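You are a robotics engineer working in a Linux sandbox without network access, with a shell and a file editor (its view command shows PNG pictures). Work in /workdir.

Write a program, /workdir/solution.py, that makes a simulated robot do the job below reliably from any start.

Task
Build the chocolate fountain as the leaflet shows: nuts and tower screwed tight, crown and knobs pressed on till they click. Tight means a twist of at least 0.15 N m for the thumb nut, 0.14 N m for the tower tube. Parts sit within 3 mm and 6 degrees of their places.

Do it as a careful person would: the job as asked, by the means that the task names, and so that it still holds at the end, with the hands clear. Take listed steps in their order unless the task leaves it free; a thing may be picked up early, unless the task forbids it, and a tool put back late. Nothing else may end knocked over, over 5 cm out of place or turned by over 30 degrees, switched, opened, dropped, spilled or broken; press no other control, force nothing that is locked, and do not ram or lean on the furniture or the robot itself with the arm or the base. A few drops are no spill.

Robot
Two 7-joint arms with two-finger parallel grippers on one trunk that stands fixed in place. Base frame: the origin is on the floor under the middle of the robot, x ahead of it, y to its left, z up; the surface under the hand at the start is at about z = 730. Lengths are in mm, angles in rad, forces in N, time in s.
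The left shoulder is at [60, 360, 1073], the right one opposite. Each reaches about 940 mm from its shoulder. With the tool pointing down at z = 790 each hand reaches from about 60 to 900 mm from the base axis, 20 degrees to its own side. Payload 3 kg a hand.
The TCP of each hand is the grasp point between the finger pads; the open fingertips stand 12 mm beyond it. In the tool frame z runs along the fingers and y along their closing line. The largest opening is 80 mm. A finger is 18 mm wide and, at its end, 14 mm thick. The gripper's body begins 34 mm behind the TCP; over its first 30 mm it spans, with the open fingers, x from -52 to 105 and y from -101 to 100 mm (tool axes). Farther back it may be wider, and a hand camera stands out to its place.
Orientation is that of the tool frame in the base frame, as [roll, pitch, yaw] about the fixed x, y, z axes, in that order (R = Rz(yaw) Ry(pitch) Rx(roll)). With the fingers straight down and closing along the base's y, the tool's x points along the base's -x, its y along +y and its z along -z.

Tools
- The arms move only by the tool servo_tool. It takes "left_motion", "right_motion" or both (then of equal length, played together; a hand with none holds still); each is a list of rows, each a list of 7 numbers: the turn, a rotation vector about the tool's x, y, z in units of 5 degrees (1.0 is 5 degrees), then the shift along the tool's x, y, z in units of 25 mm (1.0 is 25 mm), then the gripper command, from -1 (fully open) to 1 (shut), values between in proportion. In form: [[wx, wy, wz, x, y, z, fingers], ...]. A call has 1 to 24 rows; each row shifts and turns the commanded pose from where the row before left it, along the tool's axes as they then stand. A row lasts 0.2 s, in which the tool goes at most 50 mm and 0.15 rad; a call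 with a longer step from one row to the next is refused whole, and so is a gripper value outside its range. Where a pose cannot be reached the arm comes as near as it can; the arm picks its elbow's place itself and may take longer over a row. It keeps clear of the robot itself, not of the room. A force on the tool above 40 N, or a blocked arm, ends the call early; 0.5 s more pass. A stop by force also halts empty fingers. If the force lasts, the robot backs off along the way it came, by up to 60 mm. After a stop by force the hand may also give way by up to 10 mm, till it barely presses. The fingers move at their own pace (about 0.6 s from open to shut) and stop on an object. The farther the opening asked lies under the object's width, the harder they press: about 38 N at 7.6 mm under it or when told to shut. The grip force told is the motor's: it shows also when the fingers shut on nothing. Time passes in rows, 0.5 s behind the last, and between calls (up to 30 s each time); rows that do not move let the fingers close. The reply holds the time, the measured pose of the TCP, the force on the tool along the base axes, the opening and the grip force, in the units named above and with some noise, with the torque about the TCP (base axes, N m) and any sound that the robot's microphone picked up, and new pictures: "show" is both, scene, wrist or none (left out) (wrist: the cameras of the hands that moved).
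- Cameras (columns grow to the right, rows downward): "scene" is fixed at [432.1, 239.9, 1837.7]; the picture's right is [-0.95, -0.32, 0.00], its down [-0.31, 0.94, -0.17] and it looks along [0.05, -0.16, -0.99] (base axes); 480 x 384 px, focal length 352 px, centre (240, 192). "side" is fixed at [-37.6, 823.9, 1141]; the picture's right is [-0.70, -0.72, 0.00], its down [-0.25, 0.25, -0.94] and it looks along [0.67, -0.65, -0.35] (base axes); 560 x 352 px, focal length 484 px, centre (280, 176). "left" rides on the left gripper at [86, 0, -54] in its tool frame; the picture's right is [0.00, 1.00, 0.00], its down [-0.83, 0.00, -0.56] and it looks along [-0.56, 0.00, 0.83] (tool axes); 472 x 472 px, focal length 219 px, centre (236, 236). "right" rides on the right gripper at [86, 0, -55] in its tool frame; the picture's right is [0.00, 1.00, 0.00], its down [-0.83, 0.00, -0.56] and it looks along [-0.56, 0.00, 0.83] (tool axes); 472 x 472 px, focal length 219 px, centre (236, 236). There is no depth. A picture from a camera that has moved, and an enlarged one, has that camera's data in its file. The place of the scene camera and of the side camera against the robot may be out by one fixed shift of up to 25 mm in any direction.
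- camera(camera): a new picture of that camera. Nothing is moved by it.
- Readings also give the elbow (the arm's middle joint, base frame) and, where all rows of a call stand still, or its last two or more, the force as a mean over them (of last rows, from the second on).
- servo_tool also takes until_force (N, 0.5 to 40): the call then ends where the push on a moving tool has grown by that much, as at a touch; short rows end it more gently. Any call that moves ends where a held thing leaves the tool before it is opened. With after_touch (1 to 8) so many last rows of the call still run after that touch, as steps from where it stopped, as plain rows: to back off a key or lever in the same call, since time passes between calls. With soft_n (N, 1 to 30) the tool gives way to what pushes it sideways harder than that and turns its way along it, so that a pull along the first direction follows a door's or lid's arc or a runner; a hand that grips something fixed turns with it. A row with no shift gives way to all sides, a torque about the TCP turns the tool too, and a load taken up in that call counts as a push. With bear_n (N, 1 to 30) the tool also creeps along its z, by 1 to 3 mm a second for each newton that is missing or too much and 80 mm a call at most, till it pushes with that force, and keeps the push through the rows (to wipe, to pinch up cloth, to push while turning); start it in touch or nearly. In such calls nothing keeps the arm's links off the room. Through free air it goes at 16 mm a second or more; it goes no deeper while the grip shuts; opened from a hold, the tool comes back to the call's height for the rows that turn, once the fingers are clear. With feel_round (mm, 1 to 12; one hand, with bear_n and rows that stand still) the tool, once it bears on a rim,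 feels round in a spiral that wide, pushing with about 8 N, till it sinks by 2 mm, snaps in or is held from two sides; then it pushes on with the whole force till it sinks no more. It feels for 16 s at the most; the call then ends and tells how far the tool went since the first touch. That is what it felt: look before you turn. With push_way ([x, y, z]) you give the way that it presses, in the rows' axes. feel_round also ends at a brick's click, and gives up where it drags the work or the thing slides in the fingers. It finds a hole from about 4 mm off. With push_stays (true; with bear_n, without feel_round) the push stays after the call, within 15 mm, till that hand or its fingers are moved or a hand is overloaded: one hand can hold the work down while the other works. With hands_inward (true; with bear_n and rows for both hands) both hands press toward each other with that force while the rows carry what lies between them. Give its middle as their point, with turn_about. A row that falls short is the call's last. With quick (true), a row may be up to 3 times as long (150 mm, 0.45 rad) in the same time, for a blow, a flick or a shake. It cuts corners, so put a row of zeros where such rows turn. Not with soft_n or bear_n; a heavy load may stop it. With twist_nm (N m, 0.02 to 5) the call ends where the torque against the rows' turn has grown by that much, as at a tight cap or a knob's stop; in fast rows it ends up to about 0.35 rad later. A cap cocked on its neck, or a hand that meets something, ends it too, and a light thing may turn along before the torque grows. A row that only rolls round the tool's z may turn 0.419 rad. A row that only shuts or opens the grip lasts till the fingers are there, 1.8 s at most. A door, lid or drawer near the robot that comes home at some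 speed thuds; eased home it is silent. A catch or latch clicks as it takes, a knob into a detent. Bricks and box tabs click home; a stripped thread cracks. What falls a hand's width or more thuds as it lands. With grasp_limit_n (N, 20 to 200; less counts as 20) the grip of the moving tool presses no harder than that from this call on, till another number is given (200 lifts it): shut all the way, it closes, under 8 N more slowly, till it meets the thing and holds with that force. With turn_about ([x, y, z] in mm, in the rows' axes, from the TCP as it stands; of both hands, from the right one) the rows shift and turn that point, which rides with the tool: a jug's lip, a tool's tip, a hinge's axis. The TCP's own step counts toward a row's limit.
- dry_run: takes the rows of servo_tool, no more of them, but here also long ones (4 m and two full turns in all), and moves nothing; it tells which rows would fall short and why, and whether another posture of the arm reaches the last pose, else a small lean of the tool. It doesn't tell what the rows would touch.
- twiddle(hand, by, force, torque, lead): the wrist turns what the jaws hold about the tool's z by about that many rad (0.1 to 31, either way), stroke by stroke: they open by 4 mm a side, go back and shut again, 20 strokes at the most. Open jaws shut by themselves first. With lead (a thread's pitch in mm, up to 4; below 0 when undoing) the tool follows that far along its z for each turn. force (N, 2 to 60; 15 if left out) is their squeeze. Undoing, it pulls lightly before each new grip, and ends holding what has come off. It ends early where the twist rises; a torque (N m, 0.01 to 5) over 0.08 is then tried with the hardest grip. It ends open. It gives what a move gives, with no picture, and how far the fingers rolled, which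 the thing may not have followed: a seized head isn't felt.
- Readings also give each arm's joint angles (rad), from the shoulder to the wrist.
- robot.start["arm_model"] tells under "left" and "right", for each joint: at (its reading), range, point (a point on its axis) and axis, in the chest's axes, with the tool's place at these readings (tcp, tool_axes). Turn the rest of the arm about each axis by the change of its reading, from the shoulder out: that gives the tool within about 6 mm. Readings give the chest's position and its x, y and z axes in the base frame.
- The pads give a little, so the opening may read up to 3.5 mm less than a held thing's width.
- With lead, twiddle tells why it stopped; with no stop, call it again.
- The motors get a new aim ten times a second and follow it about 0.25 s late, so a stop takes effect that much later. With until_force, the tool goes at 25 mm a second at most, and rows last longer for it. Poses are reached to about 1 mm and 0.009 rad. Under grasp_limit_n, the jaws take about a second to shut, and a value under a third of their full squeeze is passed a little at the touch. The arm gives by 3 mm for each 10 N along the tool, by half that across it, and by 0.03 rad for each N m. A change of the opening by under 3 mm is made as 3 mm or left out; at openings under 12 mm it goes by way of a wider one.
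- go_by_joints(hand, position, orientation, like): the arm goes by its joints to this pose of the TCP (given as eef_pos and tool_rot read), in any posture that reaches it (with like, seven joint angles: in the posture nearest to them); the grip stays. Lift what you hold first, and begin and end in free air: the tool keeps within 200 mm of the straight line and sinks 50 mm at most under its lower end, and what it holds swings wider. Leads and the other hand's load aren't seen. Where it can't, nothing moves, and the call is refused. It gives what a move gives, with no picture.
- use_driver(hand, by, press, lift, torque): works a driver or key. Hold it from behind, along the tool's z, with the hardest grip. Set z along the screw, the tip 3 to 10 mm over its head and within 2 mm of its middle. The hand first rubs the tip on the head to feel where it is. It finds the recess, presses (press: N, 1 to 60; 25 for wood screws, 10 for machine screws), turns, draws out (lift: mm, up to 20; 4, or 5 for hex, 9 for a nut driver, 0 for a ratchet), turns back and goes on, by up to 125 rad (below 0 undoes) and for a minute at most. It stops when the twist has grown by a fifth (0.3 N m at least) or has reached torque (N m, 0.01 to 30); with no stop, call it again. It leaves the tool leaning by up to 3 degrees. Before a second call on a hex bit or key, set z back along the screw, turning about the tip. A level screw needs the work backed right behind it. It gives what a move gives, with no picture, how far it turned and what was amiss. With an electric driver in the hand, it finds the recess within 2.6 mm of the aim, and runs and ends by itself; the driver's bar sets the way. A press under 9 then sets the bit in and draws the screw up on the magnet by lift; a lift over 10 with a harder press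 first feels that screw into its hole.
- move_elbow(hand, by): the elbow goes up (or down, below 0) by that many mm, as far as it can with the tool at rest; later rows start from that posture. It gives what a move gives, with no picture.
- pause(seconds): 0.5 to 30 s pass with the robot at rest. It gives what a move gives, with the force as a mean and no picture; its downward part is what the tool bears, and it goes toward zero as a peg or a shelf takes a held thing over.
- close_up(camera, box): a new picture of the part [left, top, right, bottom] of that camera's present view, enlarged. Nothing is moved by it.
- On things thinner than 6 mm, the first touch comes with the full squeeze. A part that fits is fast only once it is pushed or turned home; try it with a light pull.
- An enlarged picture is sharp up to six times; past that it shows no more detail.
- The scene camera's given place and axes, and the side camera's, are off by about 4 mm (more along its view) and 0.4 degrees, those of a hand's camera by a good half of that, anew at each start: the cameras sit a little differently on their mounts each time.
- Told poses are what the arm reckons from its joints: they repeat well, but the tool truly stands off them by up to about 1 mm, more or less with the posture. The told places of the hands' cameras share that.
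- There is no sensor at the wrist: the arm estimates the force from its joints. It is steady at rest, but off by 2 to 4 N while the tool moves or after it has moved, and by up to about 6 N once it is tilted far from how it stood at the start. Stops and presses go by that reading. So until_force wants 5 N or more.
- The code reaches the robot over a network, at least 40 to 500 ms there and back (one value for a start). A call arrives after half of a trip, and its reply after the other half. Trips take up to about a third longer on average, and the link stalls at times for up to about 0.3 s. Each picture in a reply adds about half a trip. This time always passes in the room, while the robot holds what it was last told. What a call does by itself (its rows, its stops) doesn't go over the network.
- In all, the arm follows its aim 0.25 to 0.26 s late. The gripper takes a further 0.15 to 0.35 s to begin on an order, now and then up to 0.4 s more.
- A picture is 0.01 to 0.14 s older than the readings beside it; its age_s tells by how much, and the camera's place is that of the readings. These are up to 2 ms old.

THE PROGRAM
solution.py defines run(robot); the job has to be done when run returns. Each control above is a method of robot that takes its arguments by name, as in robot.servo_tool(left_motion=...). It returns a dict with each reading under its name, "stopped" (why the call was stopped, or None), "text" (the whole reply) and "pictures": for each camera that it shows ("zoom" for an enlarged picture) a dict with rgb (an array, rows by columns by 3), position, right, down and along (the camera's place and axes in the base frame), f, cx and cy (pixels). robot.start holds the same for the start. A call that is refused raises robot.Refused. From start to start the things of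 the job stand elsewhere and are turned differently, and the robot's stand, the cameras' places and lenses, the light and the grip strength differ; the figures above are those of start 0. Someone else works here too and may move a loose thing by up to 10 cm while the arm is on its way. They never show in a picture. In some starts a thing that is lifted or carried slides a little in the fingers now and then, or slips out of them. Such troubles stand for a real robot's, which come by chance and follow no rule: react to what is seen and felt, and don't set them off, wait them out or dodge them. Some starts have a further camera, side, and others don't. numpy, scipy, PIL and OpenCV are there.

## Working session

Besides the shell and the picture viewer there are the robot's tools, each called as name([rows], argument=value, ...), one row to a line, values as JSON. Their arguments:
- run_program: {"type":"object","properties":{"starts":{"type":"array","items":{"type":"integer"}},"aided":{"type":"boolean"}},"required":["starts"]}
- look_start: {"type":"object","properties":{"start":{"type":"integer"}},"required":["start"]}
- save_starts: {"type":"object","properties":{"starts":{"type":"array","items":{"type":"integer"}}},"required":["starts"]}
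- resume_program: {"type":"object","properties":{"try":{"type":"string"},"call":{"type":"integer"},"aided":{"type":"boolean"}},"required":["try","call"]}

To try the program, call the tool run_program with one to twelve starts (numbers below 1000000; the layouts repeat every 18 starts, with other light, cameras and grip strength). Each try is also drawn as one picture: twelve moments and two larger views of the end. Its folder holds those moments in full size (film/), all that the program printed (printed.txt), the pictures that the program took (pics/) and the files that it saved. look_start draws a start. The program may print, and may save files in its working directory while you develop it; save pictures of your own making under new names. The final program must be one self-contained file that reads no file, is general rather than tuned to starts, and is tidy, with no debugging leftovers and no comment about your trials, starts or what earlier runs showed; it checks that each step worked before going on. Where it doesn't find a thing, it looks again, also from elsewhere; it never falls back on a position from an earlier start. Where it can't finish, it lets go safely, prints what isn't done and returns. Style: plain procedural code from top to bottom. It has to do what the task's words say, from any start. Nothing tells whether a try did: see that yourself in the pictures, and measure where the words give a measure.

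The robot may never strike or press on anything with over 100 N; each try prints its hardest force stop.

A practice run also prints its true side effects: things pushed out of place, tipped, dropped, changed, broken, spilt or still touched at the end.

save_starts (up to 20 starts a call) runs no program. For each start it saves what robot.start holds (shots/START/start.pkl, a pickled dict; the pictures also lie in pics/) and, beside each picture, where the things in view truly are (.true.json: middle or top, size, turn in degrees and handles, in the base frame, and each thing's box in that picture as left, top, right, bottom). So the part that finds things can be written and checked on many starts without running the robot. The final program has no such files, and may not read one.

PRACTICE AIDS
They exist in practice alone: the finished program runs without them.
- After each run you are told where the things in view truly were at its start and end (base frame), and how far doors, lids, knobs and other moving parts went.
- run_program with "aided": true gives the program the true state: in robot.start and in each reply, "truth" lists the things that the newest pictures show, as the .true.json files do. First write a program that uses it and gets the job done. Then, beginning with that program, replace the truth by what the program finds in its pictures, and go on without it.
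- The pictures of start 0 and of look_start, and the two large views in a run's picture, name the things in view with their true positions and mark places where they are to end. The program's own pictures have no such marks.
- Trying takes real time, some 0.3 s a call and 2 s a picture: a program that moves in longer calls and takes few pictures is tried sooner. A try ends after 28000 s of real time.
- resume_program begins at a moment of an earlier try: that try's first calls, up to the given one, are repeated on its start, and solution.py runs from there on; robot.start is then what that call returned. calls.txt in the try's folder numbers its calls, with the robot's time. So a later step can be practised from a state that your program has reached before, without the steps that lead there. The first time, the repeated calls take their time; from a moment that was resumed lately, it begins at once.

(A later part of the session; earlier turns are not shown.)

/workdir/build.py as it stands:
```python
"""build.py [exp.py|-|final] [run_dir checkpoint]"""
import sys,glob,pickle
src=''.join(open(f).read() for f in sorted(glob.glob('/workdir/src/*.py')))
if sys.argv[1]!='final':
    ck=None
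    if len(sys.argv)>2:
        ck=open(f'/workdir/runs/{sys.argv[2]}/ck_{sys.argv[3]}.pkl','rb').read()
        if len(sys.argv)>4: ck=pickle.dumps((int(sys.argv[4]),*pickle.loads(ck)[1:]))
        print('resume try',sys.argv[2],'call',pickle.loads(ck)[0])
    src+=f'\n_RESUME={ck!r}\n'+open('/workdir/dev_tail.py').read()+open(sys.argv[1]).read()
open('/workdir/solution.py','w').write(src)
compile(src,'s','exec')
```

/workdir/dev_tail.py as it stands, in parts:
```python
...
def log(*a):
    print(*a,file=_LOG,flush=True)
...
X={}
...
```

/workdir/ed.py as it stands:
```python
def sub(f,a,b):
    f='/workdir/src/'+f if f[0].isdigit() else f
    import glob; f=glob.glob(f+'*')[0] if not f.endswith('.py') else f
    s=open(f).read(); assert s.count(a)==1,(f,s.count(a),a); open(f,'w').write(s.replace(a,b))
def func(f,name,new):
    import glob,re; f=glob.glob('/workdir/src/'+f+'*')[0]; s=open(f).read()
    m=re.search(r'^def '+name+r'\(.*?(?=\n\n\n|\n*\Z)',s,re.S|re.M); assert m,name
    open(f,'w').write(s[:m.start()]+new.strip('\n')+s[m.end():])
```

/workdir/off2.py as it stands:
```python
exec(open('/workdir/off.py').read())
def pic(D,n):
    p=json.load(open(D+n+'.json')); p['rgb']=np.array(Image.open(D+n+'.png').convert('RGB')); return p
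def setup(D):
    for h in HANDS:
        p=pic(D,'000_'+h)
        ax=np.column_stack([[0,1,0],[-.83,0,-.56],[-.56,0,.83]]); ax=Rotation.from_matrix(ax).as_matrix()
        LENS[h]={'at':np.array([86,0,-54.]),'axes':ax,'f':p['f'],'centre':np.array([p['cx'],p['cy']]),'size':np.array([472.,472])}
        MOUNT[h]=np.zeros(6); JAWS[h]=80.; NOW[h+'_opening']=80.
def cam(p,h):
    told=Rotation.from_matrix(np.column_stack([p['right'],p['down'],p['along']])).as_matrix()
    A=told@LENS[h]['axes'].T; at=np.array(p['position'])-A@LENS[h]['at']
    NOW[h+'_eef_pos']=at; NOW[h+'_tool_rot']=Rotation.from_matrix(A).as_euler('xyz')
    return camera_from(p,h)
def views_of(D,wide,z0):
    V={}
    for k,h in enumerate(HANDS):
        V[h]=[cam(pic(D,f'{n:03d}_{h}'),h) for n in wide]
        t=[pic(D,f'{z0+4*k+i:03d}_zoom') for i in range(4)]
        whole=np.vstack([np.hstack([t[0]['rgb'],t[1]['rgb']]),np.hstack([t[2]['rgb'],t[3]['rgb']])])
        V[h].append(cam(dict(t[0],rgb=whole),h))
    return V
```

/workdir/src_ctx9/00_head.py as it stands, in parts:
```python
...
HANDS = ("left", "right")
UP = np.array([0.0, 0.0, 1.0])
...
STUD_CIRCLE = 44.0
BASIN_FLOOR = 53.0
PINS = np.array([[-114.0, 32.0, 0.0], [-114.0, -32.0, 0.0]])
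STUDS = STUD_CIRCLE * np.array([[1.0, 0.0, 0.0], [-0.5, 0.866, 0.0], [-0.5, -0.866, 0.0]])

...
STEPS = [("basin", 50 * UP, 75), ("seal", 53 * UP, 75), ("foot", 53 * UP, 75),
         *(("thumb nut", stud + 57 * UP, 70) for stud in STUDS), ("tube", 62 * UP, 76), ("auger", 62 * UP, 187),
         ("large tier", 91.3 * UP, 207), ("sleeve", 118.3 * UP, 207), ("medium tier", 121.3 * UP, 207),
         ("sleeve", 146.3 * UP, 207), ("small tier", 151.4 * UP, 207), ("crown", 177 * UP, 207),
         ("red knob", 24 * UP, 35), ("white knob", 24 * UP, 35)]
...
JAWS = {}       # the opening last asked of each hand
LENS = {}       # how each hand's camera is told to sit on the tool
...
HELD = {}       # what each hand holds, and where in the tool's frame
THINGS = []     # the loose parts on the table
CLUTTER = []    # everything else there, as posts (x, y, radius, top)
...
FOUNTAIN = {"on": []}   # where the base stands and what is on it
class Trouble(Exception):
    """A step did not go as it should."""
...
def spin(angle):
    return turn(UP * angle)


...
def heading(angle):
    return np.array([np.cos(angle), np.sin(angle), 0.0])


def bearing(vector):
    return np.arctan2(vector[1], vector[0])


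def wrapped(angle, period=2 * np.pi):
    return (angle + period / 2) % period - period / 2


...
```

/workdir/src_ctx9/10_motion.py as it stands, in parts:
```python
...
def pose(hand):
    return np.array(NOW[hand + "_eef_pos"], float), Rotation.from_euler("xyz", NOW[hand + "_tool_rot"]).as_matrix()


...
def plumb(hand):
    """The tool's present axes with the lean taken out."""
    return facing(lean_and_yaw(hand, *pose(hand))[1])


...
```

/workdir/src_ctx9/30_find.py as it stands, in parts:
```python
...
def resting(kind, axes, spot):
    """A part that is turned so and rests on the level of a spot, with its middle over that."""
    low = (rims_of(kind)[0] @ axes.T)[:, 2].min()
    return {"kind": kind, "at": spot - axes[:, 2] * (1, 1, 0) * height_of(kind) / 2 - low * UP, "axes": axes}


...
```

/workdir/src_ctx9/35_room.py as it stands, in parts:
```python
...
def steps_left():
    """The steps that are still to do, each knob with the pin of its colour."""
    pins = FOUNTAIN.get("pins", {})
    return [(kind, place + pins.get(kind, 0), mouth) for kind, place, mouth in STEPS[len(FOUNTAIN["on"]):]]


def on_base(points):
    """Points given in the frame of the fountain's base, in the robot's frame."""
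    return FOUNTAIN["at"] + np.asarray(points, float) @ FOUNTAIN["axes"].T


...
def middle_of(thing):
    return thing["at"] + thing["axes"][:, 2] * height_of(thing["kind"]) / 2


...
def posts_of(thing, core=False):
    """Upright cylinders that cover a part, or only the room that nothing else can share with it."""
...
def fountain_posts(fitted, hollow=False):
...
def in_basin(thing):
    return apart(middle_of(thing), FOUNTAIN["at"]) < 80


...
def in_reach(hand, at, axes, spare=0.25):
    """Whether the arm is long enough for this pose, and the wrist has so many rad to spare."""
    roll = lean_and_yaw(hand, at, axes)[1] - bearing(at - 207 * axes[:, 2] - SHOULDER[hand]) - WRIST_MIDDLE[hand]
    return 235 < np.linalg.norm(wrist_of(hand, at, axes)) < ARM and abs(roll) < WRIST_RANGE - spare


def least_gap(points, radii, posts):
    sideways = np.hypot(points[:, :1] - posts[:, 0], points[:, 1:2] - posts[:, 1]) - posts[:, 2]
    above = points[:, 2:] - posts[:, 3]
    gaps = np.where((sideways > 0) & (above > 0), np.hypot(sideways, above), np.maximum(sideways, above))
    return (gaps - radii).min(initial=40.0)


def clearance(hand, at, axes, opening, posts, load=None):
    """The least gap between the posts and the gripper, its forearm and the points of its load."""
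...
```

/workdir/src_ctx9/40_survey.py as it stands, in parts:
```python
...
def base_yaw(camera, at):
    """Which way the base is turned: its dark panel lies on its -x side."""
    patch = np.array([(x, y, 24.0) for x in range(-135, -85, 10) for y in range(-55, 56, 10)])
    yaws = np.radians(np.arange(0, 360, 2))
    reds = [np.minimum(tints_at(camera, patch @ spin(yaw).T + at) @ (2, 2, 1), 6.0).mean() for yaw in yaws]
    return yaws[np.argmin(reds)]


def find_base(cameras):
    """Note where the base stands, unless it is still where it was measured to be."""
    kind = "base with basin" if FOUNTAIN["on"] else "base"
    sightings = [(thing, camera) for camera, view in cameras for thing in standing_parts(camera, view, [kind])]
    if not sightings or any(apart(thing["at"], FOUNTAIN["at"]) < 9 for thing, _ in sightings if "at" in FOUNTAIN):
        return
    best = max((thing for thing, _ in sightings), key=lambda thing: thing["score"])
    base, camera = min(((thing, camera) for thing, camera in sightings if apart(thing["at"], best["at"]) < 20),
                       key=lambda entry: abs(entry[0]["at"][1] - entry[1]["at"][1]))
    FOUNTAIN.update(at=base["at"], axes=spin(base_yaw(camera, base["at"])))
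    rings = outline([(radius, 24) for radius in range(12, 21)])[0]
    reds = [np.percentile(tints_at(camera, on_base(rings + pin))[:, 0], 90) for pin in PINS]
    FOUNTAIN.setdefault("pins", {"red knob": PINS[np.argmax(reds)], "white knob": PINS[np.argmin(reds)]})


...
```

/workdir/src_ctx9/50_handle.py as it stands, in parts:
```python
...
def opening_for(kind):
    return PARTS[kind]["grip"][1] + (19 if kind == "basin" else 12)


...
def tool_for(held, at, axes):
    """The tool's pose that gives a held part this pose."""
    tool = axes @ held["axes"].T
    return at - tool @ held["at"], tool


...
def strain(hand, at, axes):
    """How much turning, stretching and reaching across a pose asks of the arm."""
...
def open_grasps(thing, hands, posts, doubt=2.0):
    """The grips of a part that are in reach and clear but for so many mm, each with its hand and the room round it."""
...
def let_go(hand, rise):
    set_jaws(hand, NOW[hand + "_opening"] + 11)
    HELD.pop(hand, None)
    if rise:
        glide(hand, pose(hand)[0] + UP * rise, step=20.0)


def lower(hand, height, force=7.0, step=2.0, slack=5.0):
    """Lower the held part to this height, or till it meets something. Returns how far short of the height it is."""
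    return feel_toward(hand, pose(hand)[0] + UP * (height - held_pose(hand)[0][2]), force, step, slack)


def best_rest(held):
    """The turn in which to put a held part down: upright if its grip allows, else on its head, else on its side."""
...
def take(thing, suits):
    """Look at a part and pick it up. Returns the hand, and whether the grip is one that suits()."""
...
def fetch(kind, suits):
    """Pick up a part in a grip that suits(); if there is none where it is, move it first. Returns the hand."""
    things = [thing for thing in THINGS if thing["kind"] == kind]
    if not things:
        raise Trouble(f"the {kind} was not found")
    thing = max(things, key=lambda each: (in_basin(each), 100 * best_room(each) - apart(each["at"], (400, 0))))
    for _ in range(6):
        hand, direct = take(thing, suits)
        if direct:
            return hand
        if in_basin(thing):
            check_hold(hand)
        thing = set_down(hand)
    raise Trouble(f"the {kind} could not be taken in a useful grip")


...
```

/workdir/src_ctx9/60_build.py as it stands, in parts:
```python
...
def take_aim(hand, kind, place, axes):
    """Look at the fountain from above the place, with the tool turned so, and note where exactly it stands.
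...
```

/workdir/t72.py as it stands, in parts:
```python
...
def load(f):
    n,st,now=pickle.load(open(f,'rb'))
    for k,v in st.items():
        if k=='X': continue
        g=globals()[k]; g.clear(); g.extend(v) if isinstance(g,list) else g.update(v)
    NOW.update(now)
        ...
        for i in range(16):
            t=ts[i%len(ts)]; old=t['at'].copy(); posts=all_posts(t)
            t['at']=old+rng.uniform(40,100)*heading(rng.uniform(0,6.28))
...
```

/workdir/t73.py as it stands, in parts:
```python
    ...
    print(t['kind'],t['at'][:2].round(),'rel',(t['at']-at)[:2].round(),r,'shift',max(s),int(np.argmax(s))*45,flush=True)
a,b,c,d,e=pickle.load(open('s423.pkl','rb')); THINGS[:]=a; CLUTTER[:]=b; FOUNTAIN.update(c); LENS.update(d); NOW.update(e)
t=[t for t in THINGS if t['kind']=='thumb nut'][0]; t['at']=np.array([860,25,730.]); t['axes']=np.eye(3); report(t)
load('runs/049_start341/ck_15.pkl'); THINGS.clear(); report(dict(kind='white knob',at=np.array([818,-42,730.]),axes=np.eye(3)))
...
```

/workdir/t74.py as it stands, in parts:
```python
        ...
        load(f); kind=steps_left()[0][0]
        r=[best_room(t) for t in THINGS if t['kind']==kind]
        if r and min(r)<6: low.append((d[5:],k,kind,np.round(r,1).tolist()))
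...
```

```bash
cd /workdir && cat > p80.py <<'EOF'
from ed import *
sub('00','''BASIN_FLOOR = 53.0
''','''BASIN_FLOOR = 53.0
LEEWAY = 36.0   # how far the fountain may be drawn from where it stood
''')
func('35','all_posts','''
def loose_posts(*but):
    """Posts for all that is on the table, but for the fountain and these parts."""
    things = [thing for thing in THINGS if not any(thing is other for other in but)]
    return np.reshape([*CLUTTER, *(post for thing in things for post in posts_of(thing))], (-1, 4))


def all_posts(*but, later=0, hollow=False):
    """Posts for everything but these parts, as it stands now or will stand so many steps later.

    The basin counts as solid unless the fingers are to go into it."""
    steps = steps_left()[:later]
    gone = {kind for kind, _, _ in steps} - {kind for kind, _, _ in steps_left()[later:]}
    loose = loose_posts(*but, *(thing for thing in THINGS if thing["kind"] in gone))
    fitted = FOUNTAIN["on"] + [(kind, place) for kind, place, _ in steps]
    return np.vstack([loose, fountain_posts(fitted, hollow or any(map(in_basin, but)))])
''')
sub('40','''    FOUNTAIN.update(at=base["at"], axes=spin(base_yaw(camera, base["at"])))
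''','''    FOUNTAIN.update(at=base["at"], axes=spin(base_yaw(camera, base["at"])))
    FOUNTAIN.setdefault("home", base["at"])
''')
func('50','best_room','''
def room_among(thing, posts):
    """How much room, from -2 to 8 mm, these posts leave to grip a part."""
    best = -2.0
    for *_, room in open_grasps(thing, HANDS, posts):
        best = max(best, room)
        if best > 8:
            return 8.0
    return best


def best_room(thing, *without, later=0):
    """How much room there is to grip a part now or so many steps later."""
    return room_among(thing, all_posts(thing, *without, later=later))


def make_room_for(thing):
    """If that frees a part behind the fountain, take the basin by its rim and draw the fountain a little away."""
    basin = {"kind": "basin", "at": on_base(STEPS[0][1]), "axes": FOUNTAIN["axes"]}
    loose, own, plans = loose_posts(thing), np.array(fountain_posts(FOUNTAIN["on"])), []
    grips = list(open_grasps(basin, HANDS, np.vstack([loose, fountain_posts(FOUNTAIN["on"][1:])]), -3.0))
    for way in bearing(FOUNTAIN["home"] - middle_of(thing)) + np.linspace(-1, 1, 5):
        shift = FOUNTAIN["home"] + LEEWAY * heading(way) - FOUNTAIN["at"]
        moved = own + (*shift[:2], 0, 0)
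        room = room_among(thing, np.vstack([loose, moved]))
        if room > 0 and least_gap(moved[:, :3] * (1, 1, 0), moved[:, 2:3], loose) > 3:
            for hand, at, axes, *_ in grips:
                askew = abs(wrapped(bearing(at - basin["at"]) - bearing(shift)))
                if askew < 0.6 and clearance(hand, at + shift, axes, opening_for("basin"), loose) > 3:
                    plans.append((2 * room - 5 * askew - strain(hand, at, axes), hand, at, axes, shift))
    if plans:
        _, hand, at, axes, shift = max(plans, key=lambda plan: plan[0])
        make_way_for(hand)
        JAWS[hand] = opening_for("basin")
        travel(hand, at + 35 * UP, axes)
        grip(hand, basin, at, axes)
        glide(hand, at + shift, step=3.0, until_force=20)
        FOUNTAIN["at"] = FOUNTAIN["at"] + (pose(hand)[0] - at) * (1, 1, 0)
        let_go(hand, 40.0)
        if not take_aim(hand, *steps_left()[0][:2], plumb(hand)):
            raise Trouble("the fountain is not where it was drawn to")
''')
sub('50','''    for _ in range(6):
        hand, direct = take(thing, suits)
''','''    if FOUNTAIN["on"] and not in_basin(thing) and best_room(thing) < 0:
        make_room_for(thing)
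    for _ in range(6):
        hand, direct = take(thing, suits)
''')
EOF
python3 p80.py && cat > t75.py <<'EOF'
__name__='x'
exec(open('t72.py').read())
class Stop(Exception): pass
def make_way_for(h): pass
def travel(h,at,A): print('   plan',h,(at-FOUNTAIN['at']).round(),A[:,2].round(2),A[:,0].round(2),end=' ')
def grip(*a): pass
def glide(h,at,**k): print('to',(at-FOUNTAIN['at']).round()); raise Stop
def report(t):
    FOUNTAIN['home']=FOUNTAIN['at']; t0=time.time()
    print(t['kind'],'rel',(t['at']-FOUNTAIN['at'])[:2].round(),best_room(t),end='')
    try: make_room_for(t); print('   no plan',round(time.time()-t0))
    except Stop: pass
load('runs/042_start306/ck_01.pkl')
a,b,c,d,e=pickle.load(open('s423.pkl','rb')); THINGS[:]=a; CLUTTER[:]=b; FOUNTAIN.update(c); LENS.update(d)
t=[t for t in THINGS if t['kind']=='thumb nut'][0]; report(t)
for f,j,at in pickle.load(open('bad.pkl','rb')):
    load(f); t=THINGS[j]; t['at']=at
    if 'tier' not in t['kind']: print(f[5:],end=' '); report(t)
EOF
OMP_NUM_THREADS=1 timeout 560 python3 t75.py
```

```text
thumb nut rel [147.  25.] -2.0   plan right [-81.  22. 110.] [ 0.29 -0.08 -0.96] [-0.26 -0.97 -0.  ] to [-115.   34.   75.]
042_start306/ck_01.pkl seal rel [127. -14.] -2.0   plan left [-59. -59. 110.] [ 0.21  0.21 -0.96] [-0.71  0.71 -0.  ] to [-82. -88.  75.]
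040_start207/ck_05.pkl thumb nut rel [104.  51.] -2.0   plan left [-59. -59. 110.] [ 0.21  0.21 -0.96] [-0.71  0.71 -0.  ] to [-80. -89.  75.]
040_start207/ck_05.pkl thumb nut rel [115.  27.] -2.0   no plan 2
042_start302/ck_01.pkl seal rel [128. -11.] -2.0   plan right [-84.   0. 110.] [ 0.3  -0.   -0.96] [-0. -1.  0.] to [-120.    3.   75.]
042_start302/ck_01.pkl seal rel [129. -21.] -2.0   plan right [-81. -22. 110.] [ 0.29  0.08 -0.96] [ 0.26 -0.97 -0.  ] to [-115.  -34.   75.]
042_start304/ck_01.pkl seal rel [147. -66.] -2.0   plan right [-59.  59. 110.] [ 0.21 -0.21 -0.96] [-0.71 -0.71 -0.  ] to [-81.  88.  75.]
042_start304/ck_01.pkl seal rel [ 166. -175.] -2.0   no plan 1
042_start304/ck_01.pkl seal rel [113. -74.] -2.0   plan right [-73.  42. 110.] [ 0.26 -0.15 -0.96] [-0.5  -0.87  0.  ] to [-103.   62.   75.]
042_start304/ck_01.pkl seal rel [129. -26.] -2.0   no plan 1
042_start304/ck_01.pkl seal rel [149. -69.] -2.0   plan right [-59.  59. 110.] [ 0.21 -0.21 -0.96] [-0.71 -0.71 -0.  ] to [-81.  88.  75.]
042_start304/ck_01.pkl seal rel [108. -44.] -2.0   no plan 1
042_start304/ck_01.pkl seal rel [ 174. -204.] -2.0   no plan 1
```

```bash
cd /workdir && cat > p81.py <<'EOF'
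from ed import *
sub('50','''        if room > 0 and least_gap(''','''        if room > best_room(thing) + 1 and least_gap(''')
EOF
python3 p81.py && cp e11.py e18.py && cat >> e18.py <<'EOF'
_mr=make_room_for
def make_room_for(t):
    log('-- (make room',t['kind'],t['at'],'base',FOUNTAIN['at'],round(bearing(FOUNTAIN['axes'][:,0]),3),')'); _mr(t)
    log('-- (made room',FOUNTAIN['at'],round(bearing(FOUNTAIN['axes'][:,0]),3),best_room(t),')')
_mc2=move_cornered_parts
def move_cornered_parts():
    if FOUNTAIN['at'][0]<700 and not FOUNTAIN['on'] and not X.get('put'):
        X['put']=1
        thing=[t for t in THINGS if t['kind']=='seal'][0]
        hand=take(thing,lambda h,held:False)[0]; held=HELD[hand]; posts=all_posts(); opts=[]
        for a in (-0.1,0.1,-0.3,0.3,-0.5,0.5):
            spot=FOUNTAIN['at']+126*heading(a)
            for yaw in np.radians(np.arange(0,360,15)):
                t=resting('seal',spin(yaw)@best_rest(held),spot); at,axes=tool_for(held,t['at'],t['axes'])
                if in_reach(hand,at,axes): opts.append((min(clearance(hand,at+UP,axes,38,posts),6)-0.1*strain(hand,at,axes)-3*abs(a),at,axes,t))
        m,at,axes,t=max(opts,key=lambda o:o[0]); log('-- (dev put',t['at'],m,')')
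        travel(hand,at+10*UP,axes); lower(hand,t['at'][2]-1); let_go(hand,45.0); THINGS.append(dict(t,score=1.0))
    elif FOUNTAIN['on'] or FOUNTAIN['at'][0]>=700: _mc2()
    if X.get('put') and len(FOUNTAIN['on'])==3: raise RuntimeError('dev stop')
EOF
python3 build.py e18.py
```

```text
(no output)
```

run_program(starts=[423,432,446])

```text
start 423: the program ran to its end; ended at 1431 s after 454 calls; force stops 0; side effects: none; picture: runs/055_start423/film.png
truly, at the start (base frame, mm): fountain base middle [685.0, -1.0, 767.0], turned -90.0 degrees; fountain basin middle [542.0, 235.0, 746.0], turned -4.0 degrees; shaft seal middle [679.0, 262.0, 734.0], turned -3.0 degrees; tower foot middle [811.0, 230.0, 741.0], turned -114.0 degrees; auger middle [776.0, -241.0, 814.0], turned -90.0 degrees; large tier middle [751.0, 374.0, 743.0], turned -95.0 degrees; spacer sleeve middle [535.0, 390.0, 737.0], turned 140.0 degrees; medium tier middle [587.0, -251.0, 742.0], turned -178.0 degrees; spacer sleeve middle [618.0, 371.0, 737.0], turned -159.0 degrees; small tier middle [604.0, -384.0, 741.0], turned -173.0 degrees; thumb nut middle [840.0, 118.0, 745.0], turned 56.0 degrees; thumb nut middle [584.0, -161.0, 745.0], turned -19.0 degrees; thumb nut middle [499.0, 105.0, 745.0], turned -162.0 degrees; tower tube middle [728.0, 166.0, 750.0], turned 40.0 degrees; crown middle [725.0, -357.0, 745.0], turned -39.0 degrees; heat knob middle [505.0, -13.0, 739.0], turned -110.0 degrees
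truly, at the end (base frame, mm): fountain base middle [684.0, 0.0, 767.0], turned -91.0 degrees; fountain basin middle [715.0, -2.0, 796.0], turned 30.0 degrees; shaft seal middle [715.0, -1.0, 787.0], turned -2.0 degrees; tower foot middle [726.0, -1.0, 794.0], turned -90.0 degrees; auger middle [715.0, -2.0, 863.0], turned -81.0 degrees; large tier middle [716.0, -1.0, 835.0], turned -111.0 degrees; spacer sleeve middle [715.0, -1.0, 855.0], turned 140.0 degrees; medium tier middle [715.0, -1.0, 864.0], turned -163.0 degrees; spacer sleeve middle [715.0, -1.0, 883.0], turned 173.0 degrees; small tier middle [715.0, -1.0, 893.0], turned -152.0 degrees; thumb nut middle [693.0, -39.0, 802.0], turned 30.0 degrees; thumb nut middle [694.0, 38.0, 802.0], turned -54.0 degrees; thumb nut middle [759.0, -1.0, 802.0], turned 163.0 degrees; tower tube middle [715.0, -1.0, 854.0], turned 45.0 degrees; crown middle [715.0, -1.0, 922.0], turned -58.0 degrees; heat knob middle [602.0, 33.0, 763.0], turned -155.0 degrees
the crown is not where it was seen
The fountain is built.

start 432: the program ran to its end; ended at 271 s after 141 calls; force stops 0; side effects: none; picture: runs/055_start432/film.png
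truly, at the start (base frame, mm): fountain base middle [639.0, 150.0, 767.0], turned -93.0 degrees; fountain basin middle [546.0, 359.0, 746.0], turned -90.0 degrees; shaft seal middle [808.0, 211.0, 734.0], turned -132.0 degrees; tower foot middle [747.0, 308.0, 741.0], turned -159.0 degrees; auger middle [700.0, -89.0, 814.0], turned -97.0 degrees; large tier middle [717.0, 490.0, 743.0], turned -103.0 degrees; spacer sleeve middle [448.0, 507.0, 737.0], turned 115.0 degrees; medium tier middle [731.0, -229.0, 742.0], turned 170.0 degrees; spacer sleeve middle [581.0, 494.0, 737.0], turned 118.0 degrees; small tier middle [483.0, -222.0, 741.0], turned 45.0 degrees; thumb nut middle [491.0, 191.0, 745.0], turned 139.0 degrees; thumb nut middle [482.0, 239.0, 745.0], turned 177.0 degrees; thumb nut middle [485.0, -94.0, 745.0], turned 112.0 degrees; tower tube middle [563.0, -50.0, 750.0], turned 117.0 degrees; crown middle [447.0, -18.0, 745.0], turned -8.0 degrees; heat knob middle [490.0, 59.0, 739.0], turned 150.0 degrees
truly, at the end (base frame, mm): fountain base middle [622.0, 129.0, 767.0], turned -91.0 degrees; fountain basin middle [653.0, 127.0, 796.0], turned -91.0 degrees; shaft seal middle [653.0, 127.0, 787.0], turned -88.0 degrees; tower foot middle [665.0, 127.0, 794.0], turned -92.0 degrees; auger middle [700.0, -89.0, 814.0], turned -97.0 degrees; large tier middle [717.0, 490.0, 743.0], turned -103.0 degrees; spacer sleeve middle [448.0, 507.0, 737.0], turned 115.0 degrees; medium tier middle [731.0, -229.0, 742.0], turned 170.0 degrees; spacer sleeve middle [581.0, 494.0, 737.0], turned 118.0 degrees; small tier middle [483.0, -222.0, 741.0], turned 45.0 degrees; thumb nut middle [491.0, 191.0, 745.0], turned 139.0 degrees; thumb nut middle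 [482.0, 239.0, 745.0], turned 177.0 degrees; thumb nut middle [485.0, -94.0, 745.0], turned 112.0 degrees; tower tube middle [563.0, -50.0, 750.0], turned 117.0 degrees; crown middle [447.0, -18.0, 745.0], turned -8.0 degrees; heat knob middle [490.0, 59.0, 739.0], turned 150.0 degrees
no hand can get at the seal
EXC ove_cornered_parts
    if X.get('put') and len(FOUNTAIN['on'])==3: raise RuntimeError('dev stop')
                                                ^^^^^^^^^^^^^^^^^^^^^^^^^^^^^^
RuntimeError: dev stop

start 446: the program ran to its end; ended at 235 s after 124 calls; force stops 0; side effects: none; picture: runs/055_start446/film.png
truly, at the start (base frame, mm): fountain base middle [606.0, 12.0, 767.0], turned -86.0 degrees; fountain basin middle [546.0, 209.0, 746.0], turned -90.0 degrees; shaft seal middle [814.0, -19.0, 734.0], turned 38.0 degrees; tower foot middle [718.0, 218.0, 741.0], turned 36.0 degrees; auger middle [691.0, -242.0, 814.0], turned -99.0 degrees; large tier middle [722.0, 380.0, 743.0], turned -93.0 degrees; spacer sleeve middle [422.0, 166.0, 737.0], turned 91.0 degrees; medium tier middle [753.0, -343.0, 742.0], turned -91.0 degrees; spacer sleeve middle [504.0, 372.0, 737.0], turned -35.0 degrees; small tier middle [622.0, -365.0, 741.0], turned -33.0 degrees; thumb nut middle [456.0, 89.0, 745.0], turned 74.0 degrees; thumb nut middle [615.0, -264.0, 745.0], turned 71.0 degrees; thumb nut middle [796.0, -187.0, 745.0], turned -69.0 degrees; tower tube middle [420.0, -181.0, 750.0], turned -141.0 degrees; crown middle [415.0, -74.0, 745.0], turned 42.0 degrees; heat knob middle [472.0, -277.0, 739.0], turned -121.0 degrees
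truly, at the end (base frame, mm): fountain base middle [601.0, 36.0, 767.0], turned -84.0 degrees; fountain basin middle [632.0, 41.0, 796.0], turned -84.0 degrees; shaft seal middle [632.0, 40.0, 787.0], turned 161.0 degrees; tower foot middle [626.0, 49.0, 794.0], turned 36.0 degrees; auger middle [691.0, -242.0, 814.0], turned -99.0 degrees; large tier middle [722.0, 380.0, 743.0], turned -93.0 degrees; spacer sleeve middle [422.0, 166.0, 737.0], turned 91.0 degrees; medium tier middle [753.0, -343.0, 742.0], turned -91.0 degrees; spacer sleeve middle [504.0, 372.0, 737.0], turned -35.0 degrees; small tier middle [622.0, -365.0, 741.0], turned -33.0 degrees; thumb nut middle [456.0, 89.0, 745.0], turned 74.0 degrees; thumb nut middle [615.0, -264.0, 745.0], turned 71.0 degrees; thumb nut middle [796.0, -187.0, 745.0], turned -69.0 degrees; tower tube middle [420.0, -181.0, 750.0], turned -141.0 degrees; crown middle [415.0, -74.0, 745.0], turned 42.0 degrees; heat knob middle [472.0, -277.0, 739.0], turned -121.0 degrees
EXC ove_cornered_parts
    if X.get('put') and len(FOUNTAIN['on'])==3: raise RuntimeError('dev stop')
                                                ^^^^^^^^^^^^^^^^^^^^^^^^^^^^^^
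RuntimeError: dev stop
```

```bash
cd /workdir && for s in 432 446; do echo == $s; grep -n -A22 "make room" runs/055_start$s/log.txt | cut -c1-230; grep -E "dev put|TROUBLE|pick" runs/055_start$s/log.txt | cut -c1-200; done
```

```text
== 432
77:-- (make room seal [794.5  163.65 730.  ] base [670.64 149.66 730.  ] -0.052 )
78-#66 servo left=9 t132 [628.3  76.9 839.5] F[-0.5 -0.8  0.8] M[0.2  0.03 0.15] o21.8 g0.1 j[ 1.   0.7 -0.6] 
79-#67 servo left=6 until_force=9 t134 [628.4  76.6 804.7] F[ 0.3 -0.6  1.3] M[0.1  0.05 0.23] o21.8 g0.1 j[ 1.   0.7 -0.5] 
80-#68 servo left=1 t136 [629.5  76.2 805.2] F[ 2.1 -2.1  1.7] M[ 0.3   0.2  -0.23] o2.9 g29.7 j[ 1.   0.7 -0.5] 
81-#69 servo left=12 until_force=20 t138 [624.8  70.8 805.1] F[ 0.2 -0.2 -0.6] M[ 0.27  0.03 -0.14] o2.7 g29.6 j[ 1.   0.7 -0.5] stopped in row 7 (left hand): the force on the tool changed by as much as was asked; the commanded po
82-#70 servo left=1 t139 [624.7  70.9 804. ] F[-0.8  1.6  0.2] M[ 0.13 -0.05 -0.08] o13.7 g0.1 j[ 1.   0.7 -0.5] 
83-#71 servo left=2 t140 [624.8  71.1 844.3] F[-0.1  0.6  0.9] M[ 0.11 -0.05  0.04] o13.7 g0.0 j[ 1.1  0.7 -0.6] 
84-#72 servo left=5 t142 [713.5 123.4 850.7] F[-0.1 -0.9  0.3] M[0.4  0.12 0.04] o13.7 g0.0 j[ 0.6  0.7 -0.3] 
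85-    loc [664.87 144.84 729.98] moved [-1.98  1.21 -0.02] tilt [0. 0.] dyaw 0.3 share 0.47
86-    loc [665.07 144.96 729.99] moved [-1.78  1.33 -0.01] tilt [0. 0.] dyaw 0.7 share 0.55
87--- (made room [664.87 144.84 730.  ] -0.047 -2.0 )
88-#74 dry every row is in reach
89-#75 servo left=24 t148 [778.4 159.5 786.2] F[1.3 0.  2.1] M[0.09 0.13 0.07] o80.0 g0.1 j[0.2 1.  0.1] 
90-    find seal [795.56 164.69 729.97] moved [ 1.07  1.04 -0.03] share 0.95
91-    find seal [795.54 164.7  729.94] moved [-0.02  0.01 -0.03] share 0.88
92-!! TROUBLE no hand can get at the seal
93-#78 servo left=24 t154 [ 380.7  522.3 1058.9] F[-0.4 -0.3  0.5] M[ 0.25 -0.06  0.07] o80.0 g0.0 j[-0.2 -0.6 -0.3] 
94-#79 servo left=1 t155 [ 381.   522.  1058.8] F[-0.7 -0.3  0.6] M[ 0.16 -0.12  0.07] o80.0 g0.2 j[-0.2 -0.6 -0.3] 
95-#80 servo show=wrist left=11 right=11 t158 [ 554.6  329.  1199.7] F[-1.3  0.  -1.1] M[ 0.   -0.14 -0.04] o80.0 g0.1 j[ 0.1 -0.4  0. ] 
96-#81 servo show=wrist left=3 right=3 t160 [ 645.1  328.9 1199.5] F[-0.5 -1.8 -0.9] M[ 0.4  -0.05  0.03] o80.0 g0.1 j[ 0.  -0.1  0. ] 
97-#82 servo show=wrist left=4 right=4 t162 [ 557.5  419.7 1198.5] F[-0.8  0.2 -0.6] M[ 0.08  0.02 -0.03] o80.0 g0.0 j[-0.  -0.3 -0.1] 
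98-#83 servo show=none left=3 right=3 t165 [ 586.5  328.3 1164.6] F[-1.4  0.5  1.7] M[ 0.19 -0.16  0.16] o80.0 g0.1 j[ 0. -0.  0.] 
99-#92 servo left=10 t200 [ 379.4  521.2 1059.1] F[ 0.3 -0.1  1.7] M[0.22 0.   0.06] o80.0 g0.0 j[-0.2 -0.6 -0.3] 
--
103:-- (make room seal [794.07 164.88 730.  ] base [664.87 144.84 730.  ] -0.047 )
104-#94 servo left=16 t208 [623.5  72.6 839.5] F[ 1.4 -0.1  0.9] M[0.19 0.21 0.12] o21.9 g0.1 j[0.3 0.6 0.2] 
105-#95 servo left=6 until_force=9 t210 [623.7  72.7 805.9] F[-0.8 -0.8  1.5] M[ 0.2  -0.1   0.01] o21.9 g0.0 j[0.4 0.7 0.2] 
106-#96 servo left=3 t211 [622.4  71.7 804.7] F[-0.9  0.1  1.3] M[ 0.14 -0.06  0.03] o21.9 g0.0 j[0.4 0.7 0.2] 
107-#97 servo left=1 t212 [623.7  71.9 805.4] F[2.  0.6 1.4] M[ 0.02  0.08 -0.38] o2.9 g29.6 j[0.4 0.7 0.2] 
108-#98 servo left=10 until_force=20 t215 [613.9  52.1 804.7] F[ 5.1 12.6  4.4] M[ 0.42  0.1  -0.12] o2.9 g30.5 j[0.4 0.7 0.2] 
109-#99 servo left=1 t216 [613.9  51.8 805. ] F[-0.5 -0.4  0.5] M[0.13 0.02 0.1 ] o13.7 g0.0 j[0.4 0.7 0.2] 
110-#100 servo left=2 t217 [609.8  45.4 844. ] F[-0.9  1.1  1.2] M[ 0.07 -0.06  0.12] o13.7 g0.1 j[0.4 0.6 0.2] 
111-#101 servo left=5 t219 [702.8 105.6 849.6] F[0.5 0.5 1.4] M[ 0.09 -0.05 -0.04] o13.7 g0.1 j[0.1 0.7 0.3] 
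112-    loc [653.55 128.41 729.99] moved [-2.4   3.48 -0.01] tilt [0. 0.] dyaw 0.4 share 0.4
113-    loc [653.23 128.58 730.  ] moved [-2.72  3.65 -0.  ] tilt [0. 0.] dyaw 1.3 share 0.58
114--- (made room [653.23 128.58 730.  ] -0.024 5.44528725733268 )
115-#103 dry every row is in reach
116-#104 servo left=24 t225 [752.6 152.9 787.2] F[0.  0.1 1.1] M[0.06 0.01 0.14] o79.6 g0.1 j[-0.2  1.1  0.6] 
117-    find seal [795.09 164.6  729.98] moved [ 1.02 -0.28 -0.02] share 0.94
118-    find seal [795.09 164.55 729.96] moved [ 0.01 -0.05 -0.02] share 0.94
119-#107 dry every row is in reach
120-   pick seal left [795.09 164.55 743.96] lean 0.0 room 6.4
121-#108 servo left=10 t229 [795.1 164.8 763. ] F[-0.6  1.7  0.3] M[ 0.12 -0.1   0.11] o38.4 g0.0 j[-0.1  1.2  0.6] 
122-#109 servo left=4 until_force=9 t230 [795.1 164.8 744. ] F[-0.5 -2.2  0.6] M[ 0.43 -0.06  0.14] o38.4 g0.1 j[-0.1  1.3  0.6] 
123-#110 servo left=1 t231 [794.9 164.6 743.6] F[-0.6 -0.6  1.1] M[0.22 0.01 0.04] o24.1 g1.9 j[-0.1  1.3  0.6] 
124-#111 servo left=3 t233 [794.9 164.6 743.7] F[-0.6 -0.7  1.1] M[0.22 0.01 0.03] o24.1 g2.4 j[-0.1  1.3  0.6] 
125-#112 servo left=3 t234 [794.6 164.9 783. ] F[-0.1  0.6  1. ] M[ 0.1  -0.03  0.07] o24.1 g2.4 j[-0.1  1.2  0.6] 
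   pick seal left [807.73 211.88 743.95] lean 0.0 room 18.8
-- (dev put [794.5  163.65 730.  ] 5.579386209653503 )
   pick basin left [588.09 432.76 754.88] lean 0.3 room 16.0
!! TROUBLE no hand can get at the seal
   pick seal left [795.09 164.55 743.96] lean 0.0 room 6.4
   pick foot left [743.66 318.8  749.96] lean 0.0 room 40.0
== 446
79:-- (make room seal [757.89 -25.44 730.  ] base [636.7   13.96 730.  ] 0.071 )
80-#68 servo left=16 t148 [ 380.6  520.5 1061.8] F[ 1.   0.3 -0.6] M[ 0.09  0.2  -0.08] o15.1 g0.0 j[ 0.5 -0.9 -0.8] 
81-#69 servo right=19 t152 [613.9  94.9 839.7] F[-0.3  0.1 -2.2] M[ 0.18 -0.02  0.02] o21.8 g0.1 j[0.6 0.9 0.2] 
82-#70 servo right=6 until_force=9 t154 [616.   95.3 805.4] F[-1.9 -0.1 -1.2] M[ 0.04 -0.19  0.06] o21.8 g0.0 j[0.6 1.  0.2] 
83-#71 servo right=3 t155 [615.1  95.1 804.4] F[-0.9  0.6 -1.3] M[ 0.01 -0.02  0.09] o21.8 g0.1 j[0.6 1.  0.2] 
84-#72 servo right=1 t157 [615.2  95.1 804.5] F[-0.7  0.9 -0.8] M[0.11 0.11 0.1 ] o2.8 g39.9 j[0.6 1.  0.2] 
85-#73 servo right=12 until_force=20 t160 [609.  122.1 804.2] F[  1.8 -12.5  -1. ] M[-0.15 -0.34  0.2 ] o2.8 g40.2 j[0.6 1.  0.2] 
86-#74 servo right=1 t162 [609.  121.9 804.3] F[-0.9 -0.7 -2.5] M[ 0.07 -0.26  0.02] o13.8 g0.1 j[0.6 1.  0.2] 
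87-#75 servo right=2 t163 [605.6 128.1 844.7] F[-0.8  0.7 -2.8] M[ 0.02 -0.14  0.1 ] o13.8 g0.0 j[0.6 1.  0.2] 
88-#76 servo right=5 t164 [707.5  56.9 851. ] F[-0.7  0.8 -0.7] M[ 0.04 -0.11  0.04] o13.8 g0.1 j[0.4 1.  0.3] 
89-    loc [632.66  40.38 730.  ] moved [ 1.89 -0.49  0.  ] tilt [ 0. -0.] dyaw 0.1 share 0.37
90-    loc [632.61  40.23 730.  ] moved [ 1.84 -0.63 -0.  ] tilt [-0. -0.] dyaw 2.1 share 0.5
91--- (made room [632.61  40.23 730.  ] 0.107 7.361602296378678 )
92-#78 dry every row is in reach
93-#79 servo right=20 t170 [758.4 -25.3 787.5] F[ 0.6  0.7 -0.6] M[-0.03  0.15  0.07] o79.8 g0.0 j[0.  1.3 0.7] 
94-    find seal [758.08 -25.7  729.95] moved [ 0.19 -0.26 -0.05] share 0.98
95-    find seal [758.03 -25.66 729.9 ] moved [-0.05  0.04 -0.05] share 0.85
96-#82 dry every row is in reach
97-   pick seal right [758.03 -25.66 746.03] lean 0.3 room 7.6
98-#83 servo right=4 t174 [757.9 -25.5 762.2] F[ 0.3 -0.1 -0.1] M[ 0.05 -0.01  0.1 ] o38.1 g0.0 j[0.  1.4 0.7] 
99-#84 servo right=3 until_force=9 t175 [757.9 -26.  745.8] F[-0.3  0.1 -0.6] M[ 0.    0.02 -0.07] o38.1 g0.2 j[0.1 1.4 0.7] 
100-#85 servo right=1 t176 [757.9 -26.  745.9] F[-0.5  0.1 -0.5] M[ 0.    0.02 -0.07] o23.8 g2.2 j[0.1 1.4 0.7] 
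101-#86 servo right=3 t178 [757.9 -26.  745.9] F[-0.5  0.1 -0.4] M[ 0.    0.01 -0.07] o23.8 g2.1 j[0.1 1.4 0.7] 
   pick seal right [813.52 -18.92 746.09] lean 0.3 room 22.2
-- (dev put [757.89 -25.44 730.  ] 4.402225677516681 )
   pick basin left [545.62 293.11 754.99] lean 0.3 room 21.2
   pick seal right [758.03 -25.66 746.03] lean 0.3 room 7.6
   pick foot left [724.52 208.45 749.97] lean 0.0 room 19.9
```

```bash
cd /workdir && cat > p82.py <<'EOF'
from ed import *
sub('50','''        glide(hand, at + shift, step=3.0, until_force=20)
''','''        for _ in range(2):
            glide(hand, at + shift, step=3.0, until_force=30)
''')
EOF
python3 p82.py && python3 - <<'EOF'
import pickle
n,st,now=pickle.load(open('/workdir/runs/055_start423/ck_05.pkl','rb'))
print(n,st['FOUNTAIN']['at'],[ (t['kind'],t['at'].round()) for t in st['THINGS'] if t['kind']=='thumb nut'],st['JAWS'])
EOF
python3 build.py e18.py 055_start423 05 149
```

```text
152 [ 7.15318112e+02 -3.55626239e-02  7.30000000e+02] [('thumb nut', array([842., 120., 730.]))] {'left': 37.5, 'right': 14.0}
resume try 055_start423 call 149
```

resume_program(try="054_start423", call=149)

```text
start 423: the program ran to its end; ended at 1580 s after 363 calls; force stops 0; side effects: none; picture: runs/056_start423/film.png
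truly, at the start (base frame, mm): fountain base middle [685.0, -1.0, 767.0], turned -90.0 degrees; fountain basin middle [542.0, 235.0, 746.0], turned -4.0 degrees; shaft seal middle [679.0, 262.0, 734.0], turned -3.0 degrees; tower foot middle [811.0, 230.0, 741.0], turned -114.0 degrees; auger middle [776.0, -241.0, 814.0], turned -90.0 degrees; large tier middle [751.0, 374.0, 743.0], turned -95.0 degrees; spacer sleeve middle [535.0, 390.0, 737.0], turned 140.0 degrees; medium tier middle [587.0, -251.0, 742.0], turned -178.0 degrees; spacer sleeve middle [618.0, 371.0, 737.0], turned -159.0 degrees; small tier middle [604.0, -384.0, 741.0], turned -173.0 degrees; thumb nut middle [840.0, 118.0, 745.0], turned 56.0 degrees; thumb nut middle [584.0, -161.0, 745.0], turned -19.0 degrees; thumb nut middle [499.0, 105.0, 745.0], turned -162.0 degrees; tower tube middle [728.0, 166.0, 750.0], turned 40.0 degrees; crown middle [725.0, -357.0, 745.0], turned -39.0 degrees; heat knob middle [505.0, -13.0, 739.0], turned -110.0 degrees
truly, at the end (base frame, mm): fountain base middle [650.0, 12.0, 767.0], turned -91.0 degrees; fountain basin middle [681.0, 13.0, 796.0], turned 29.0 degrees; shaft seal middle [681.0, 12.0, 787.0], turned -1.0 degrees; tower foot middle [692.0, 12.0, 794.0], turned -91.0 degrees; auger middle [681.0, 12.0, 863.0], turned -64.0 degrees; large tier middle [681.0, 12.0, 835.0], turned -110.0 degrees; spacer sleeve middle [681.0, 13.0, 855.0], turned 140.0 degrees; medium tier middle [681.0, 12.0, 864.0], turned -152.0 degrees; spacer sleeve middle [681.0, 12.0, 883.0], turned -174.0 degrees; small tier middle [682.0, 12.0, 893.0], turned -157.0 degrees; thumb nut middle [658.0, -26.0, 802.0], turned -44.0 degrees; thumb nut middle [659.0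, 50.0, 802.0], turned -12.0 degrees; thumb nut middle [725.0, 11.0, 802.0], turned 165.0 degrees; tower tube middle [681.0, 12.0, 854.0], turned 46.0 degrees; crown middle [681.0, 12.0, 922.0], turned -39.0 degrees; heat knob middle [567.0, 46.0, 763.0], turned -140.0 degrees
the thumb nut is not where it was seen
the right hand did not get where it was sent
The fountain is built.
```

```bash
cd /workdir; grep -n -A26 "make room" runs/056_start423/log.txt | cut -c1-210; grep -n -B4 -A3 "TROUBLE the right" runs/056_start423/log.txt | cut -c1-520
```

```text
22:-- (make room thumb nut [860.63  25.19 729.93] base [715.32  -0.04 730.  ] 0.003 )
23-#182 servo right=19 t723 [642.5  42.4 839.4] F[-0.2 -0.7  0.7] M[-0.02 -0.03  0.09] o22.1 g0.0 j[-1.9 -0.9  2.4] 
24-#183 servo right=6 until_force=9 t725 [642.6  42.4 805. ] F[-0.1 -0.4  0.2] M[-0.13 -0.01  0.  ] o22.1 g0.0 j[-1.9 -1.   2.4] 
25-#184 servo right=1 t726 [643.1  42.2 805.1] F[ 2.5 -1.   1.1] M[-0.15  0.21  0.16] o4.1 g43.9 j[-1.9 -1.   2.4] 
26-#185 servo right=13 until_force=30 t730 [613.5  52.2 805.2] F[14.8 -6.5 -0.1] M[0.1  0.29 0.32] o4.1 g44.2 j[-1.8 -0.9  2.4] 
27-#186 servo right=2 until_force=30 t730 [608.7  54.6 805.3] F[14.  -5.7 -1. ] M[0.   0.6  0.31] o4.1 g43.9 j[-1.8 -0.9  2.4] 
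28-#187 servo right=1 t732 [608.7  54.7 805.3] F[ 1.6 -1.1 -0.7] M[-0.02  0.08 -0.02] o15.2 g0.2 j[-1.8 -0.9  2.4] 
29-#188 servo right=2 t733 [603.6  59.8 844.4] F[-0.5 -0.9 -1.4] M[-0.05 -0.13  0.11] o15.2 g0.0 j[-1.8 -0.9  2.4] 
30-#189 servo right=5 t736 [706.9  55.  850. ] F[-0.4 -0.1 -0.7] M[-0.18  0.02  0.07] o15.2 g0.0 j[-2.2 -1.1  2.5] 
31-    loc [682.58  12.24 729.99] moved [ 1.05 -0.31 -0.01] tilt [ 0. -0.] dyaw 0.1 share 0.65
32-    loc [682.56  12.23 730.  ] moved [ 1.03 -0.32 -0.  ] tilt [ 0. -0.] dyaw -0.1 share 0.63
33--- (made room [682.58  12.24 730.  ] 0.004 3.879833130228113 )
34-#191 servo right=10 t739 [ 694.6   48.3 1119.6] F[ 0.7  0.5 -0.7] M[-0.16  0.11  0.07] o15.2 g0.0 j[-2.3 -0.9  2.4] 
35-#192 go_by position=[460.0, np.float64(-440.0), 1120.0] orientation=[3.141592653589793, 0.0, 3.141592653589793] like=[-0.2, -0.5, 0.0, 2.4, 0.0, 1.2, -0.2] t744 [ 460.4 -439.7 1119.9] F[-0.9 -1.3 -0.4] M[ 0.
36-#193 servo right=6 t745 [ 379.3 -519.8 1059.9] F[ 0.   0.5 -1. ] M[-0.17 -0.07  0.03] o15.2 g0.0 j[-0.3 -0.6 -0.2] 
37-#194 dry every row is in reach
38-#195 servo left=24 t751 [780.6 101.6 849.6] F[-0.4 -0.5 -1.9] M[ 0.27 -0.15 -0.02] o79.8 g0.0 j[0.3 0.8 0. ] 
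39-#196 servo left=7 t753 [847.1  32.5 805.1] F[-1.1  0.2 -0.8] M[ 0.18 -0.07  0.12] o79.8 g0.1 j[0.4 1.2 0.1] 
40-    find thumb nut [859.45  26.01 729.99] moved [-1.18  0.82 -0.01] share 0.7
41-    find thumb nut [834.1   33.75 737.12] moved [-12.63   8.56   0.  ] share 0.1
42-    find thumb nut [835.72  20.53 737.12] moved [-12.87   2.29   0.  ] share 0.09
43-    find thumb nut [850.43  17.89 737.12] moved [-3.25  4.75 -0.  ] share 0.08
44-    find thumb nut [853.36   2.17 737.12] moved [-7.28 -9.11 -0.  ] share 0.08
45-    find thumb nut [872.69   5.4  737.12] moved [ 5.1  -7.75 -0.  ] share 0.07
46-    find thumb nut [867.97  16.56 737.12] moved [-4.71 -1.68 -0.  ] share 0.09
47-    find thumb nut [871.34  34.75 737.12] moved [-3.21  9.56  0.  ] share 0.08
48-    find thumb nut [871.11  32.68 737.12] moved [-1.57  0.54 -0.  ] share 0.05
316-#359 servo right=4 until_force=9 t1348 [ 587.3 -250.5  756.9] F[0.5 0.3 0.4] M[-0.12  0.09 -0.03] o54.5 g0.0 j[0.1 0.6 0.1] 
317-#360 servo right=1 t1350 [ 587.3 -250.7  756.9] F[ 0.6  0.  -1. ] M[-0.03  0.12  0.01] o42.1 g43.8 j[0.1 0.6 0.1] 
318-#361 servo right=3 t1351 [ 587.6 -251.3  797.3] F[ 0.   0.3 -3.1] M[-0.17  0.02  0.12] o42.1 g43.6 j[0.1 0.5 0.1] 
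319-#362 servo right=16 t1354 [ 644.  -151.3  977.6] F[-0.6 -0.9 -0.7] M[-0.05 -0.13  0.09] o8.7 g0.0 j[0.2 0.3 0.2] heard: thud | stopped in row 7 (right hand): the held thing left the tool; the commanded pose is now the measured one
320:!! TROUBLE the right hand did not get where it was sent
321-#363 servo right=13 t1357 [ 379.9 -519.6 1060.2] F[-1.2  0.3 -0.3] M[-0.21 -0.14  0.15] o0.0 g31.2 j[-0.2 -0.6 -0.2] 
322--- (again medium tier [ 644.24 -151.46  950.7 ] )
323--- (again found False [] )
```

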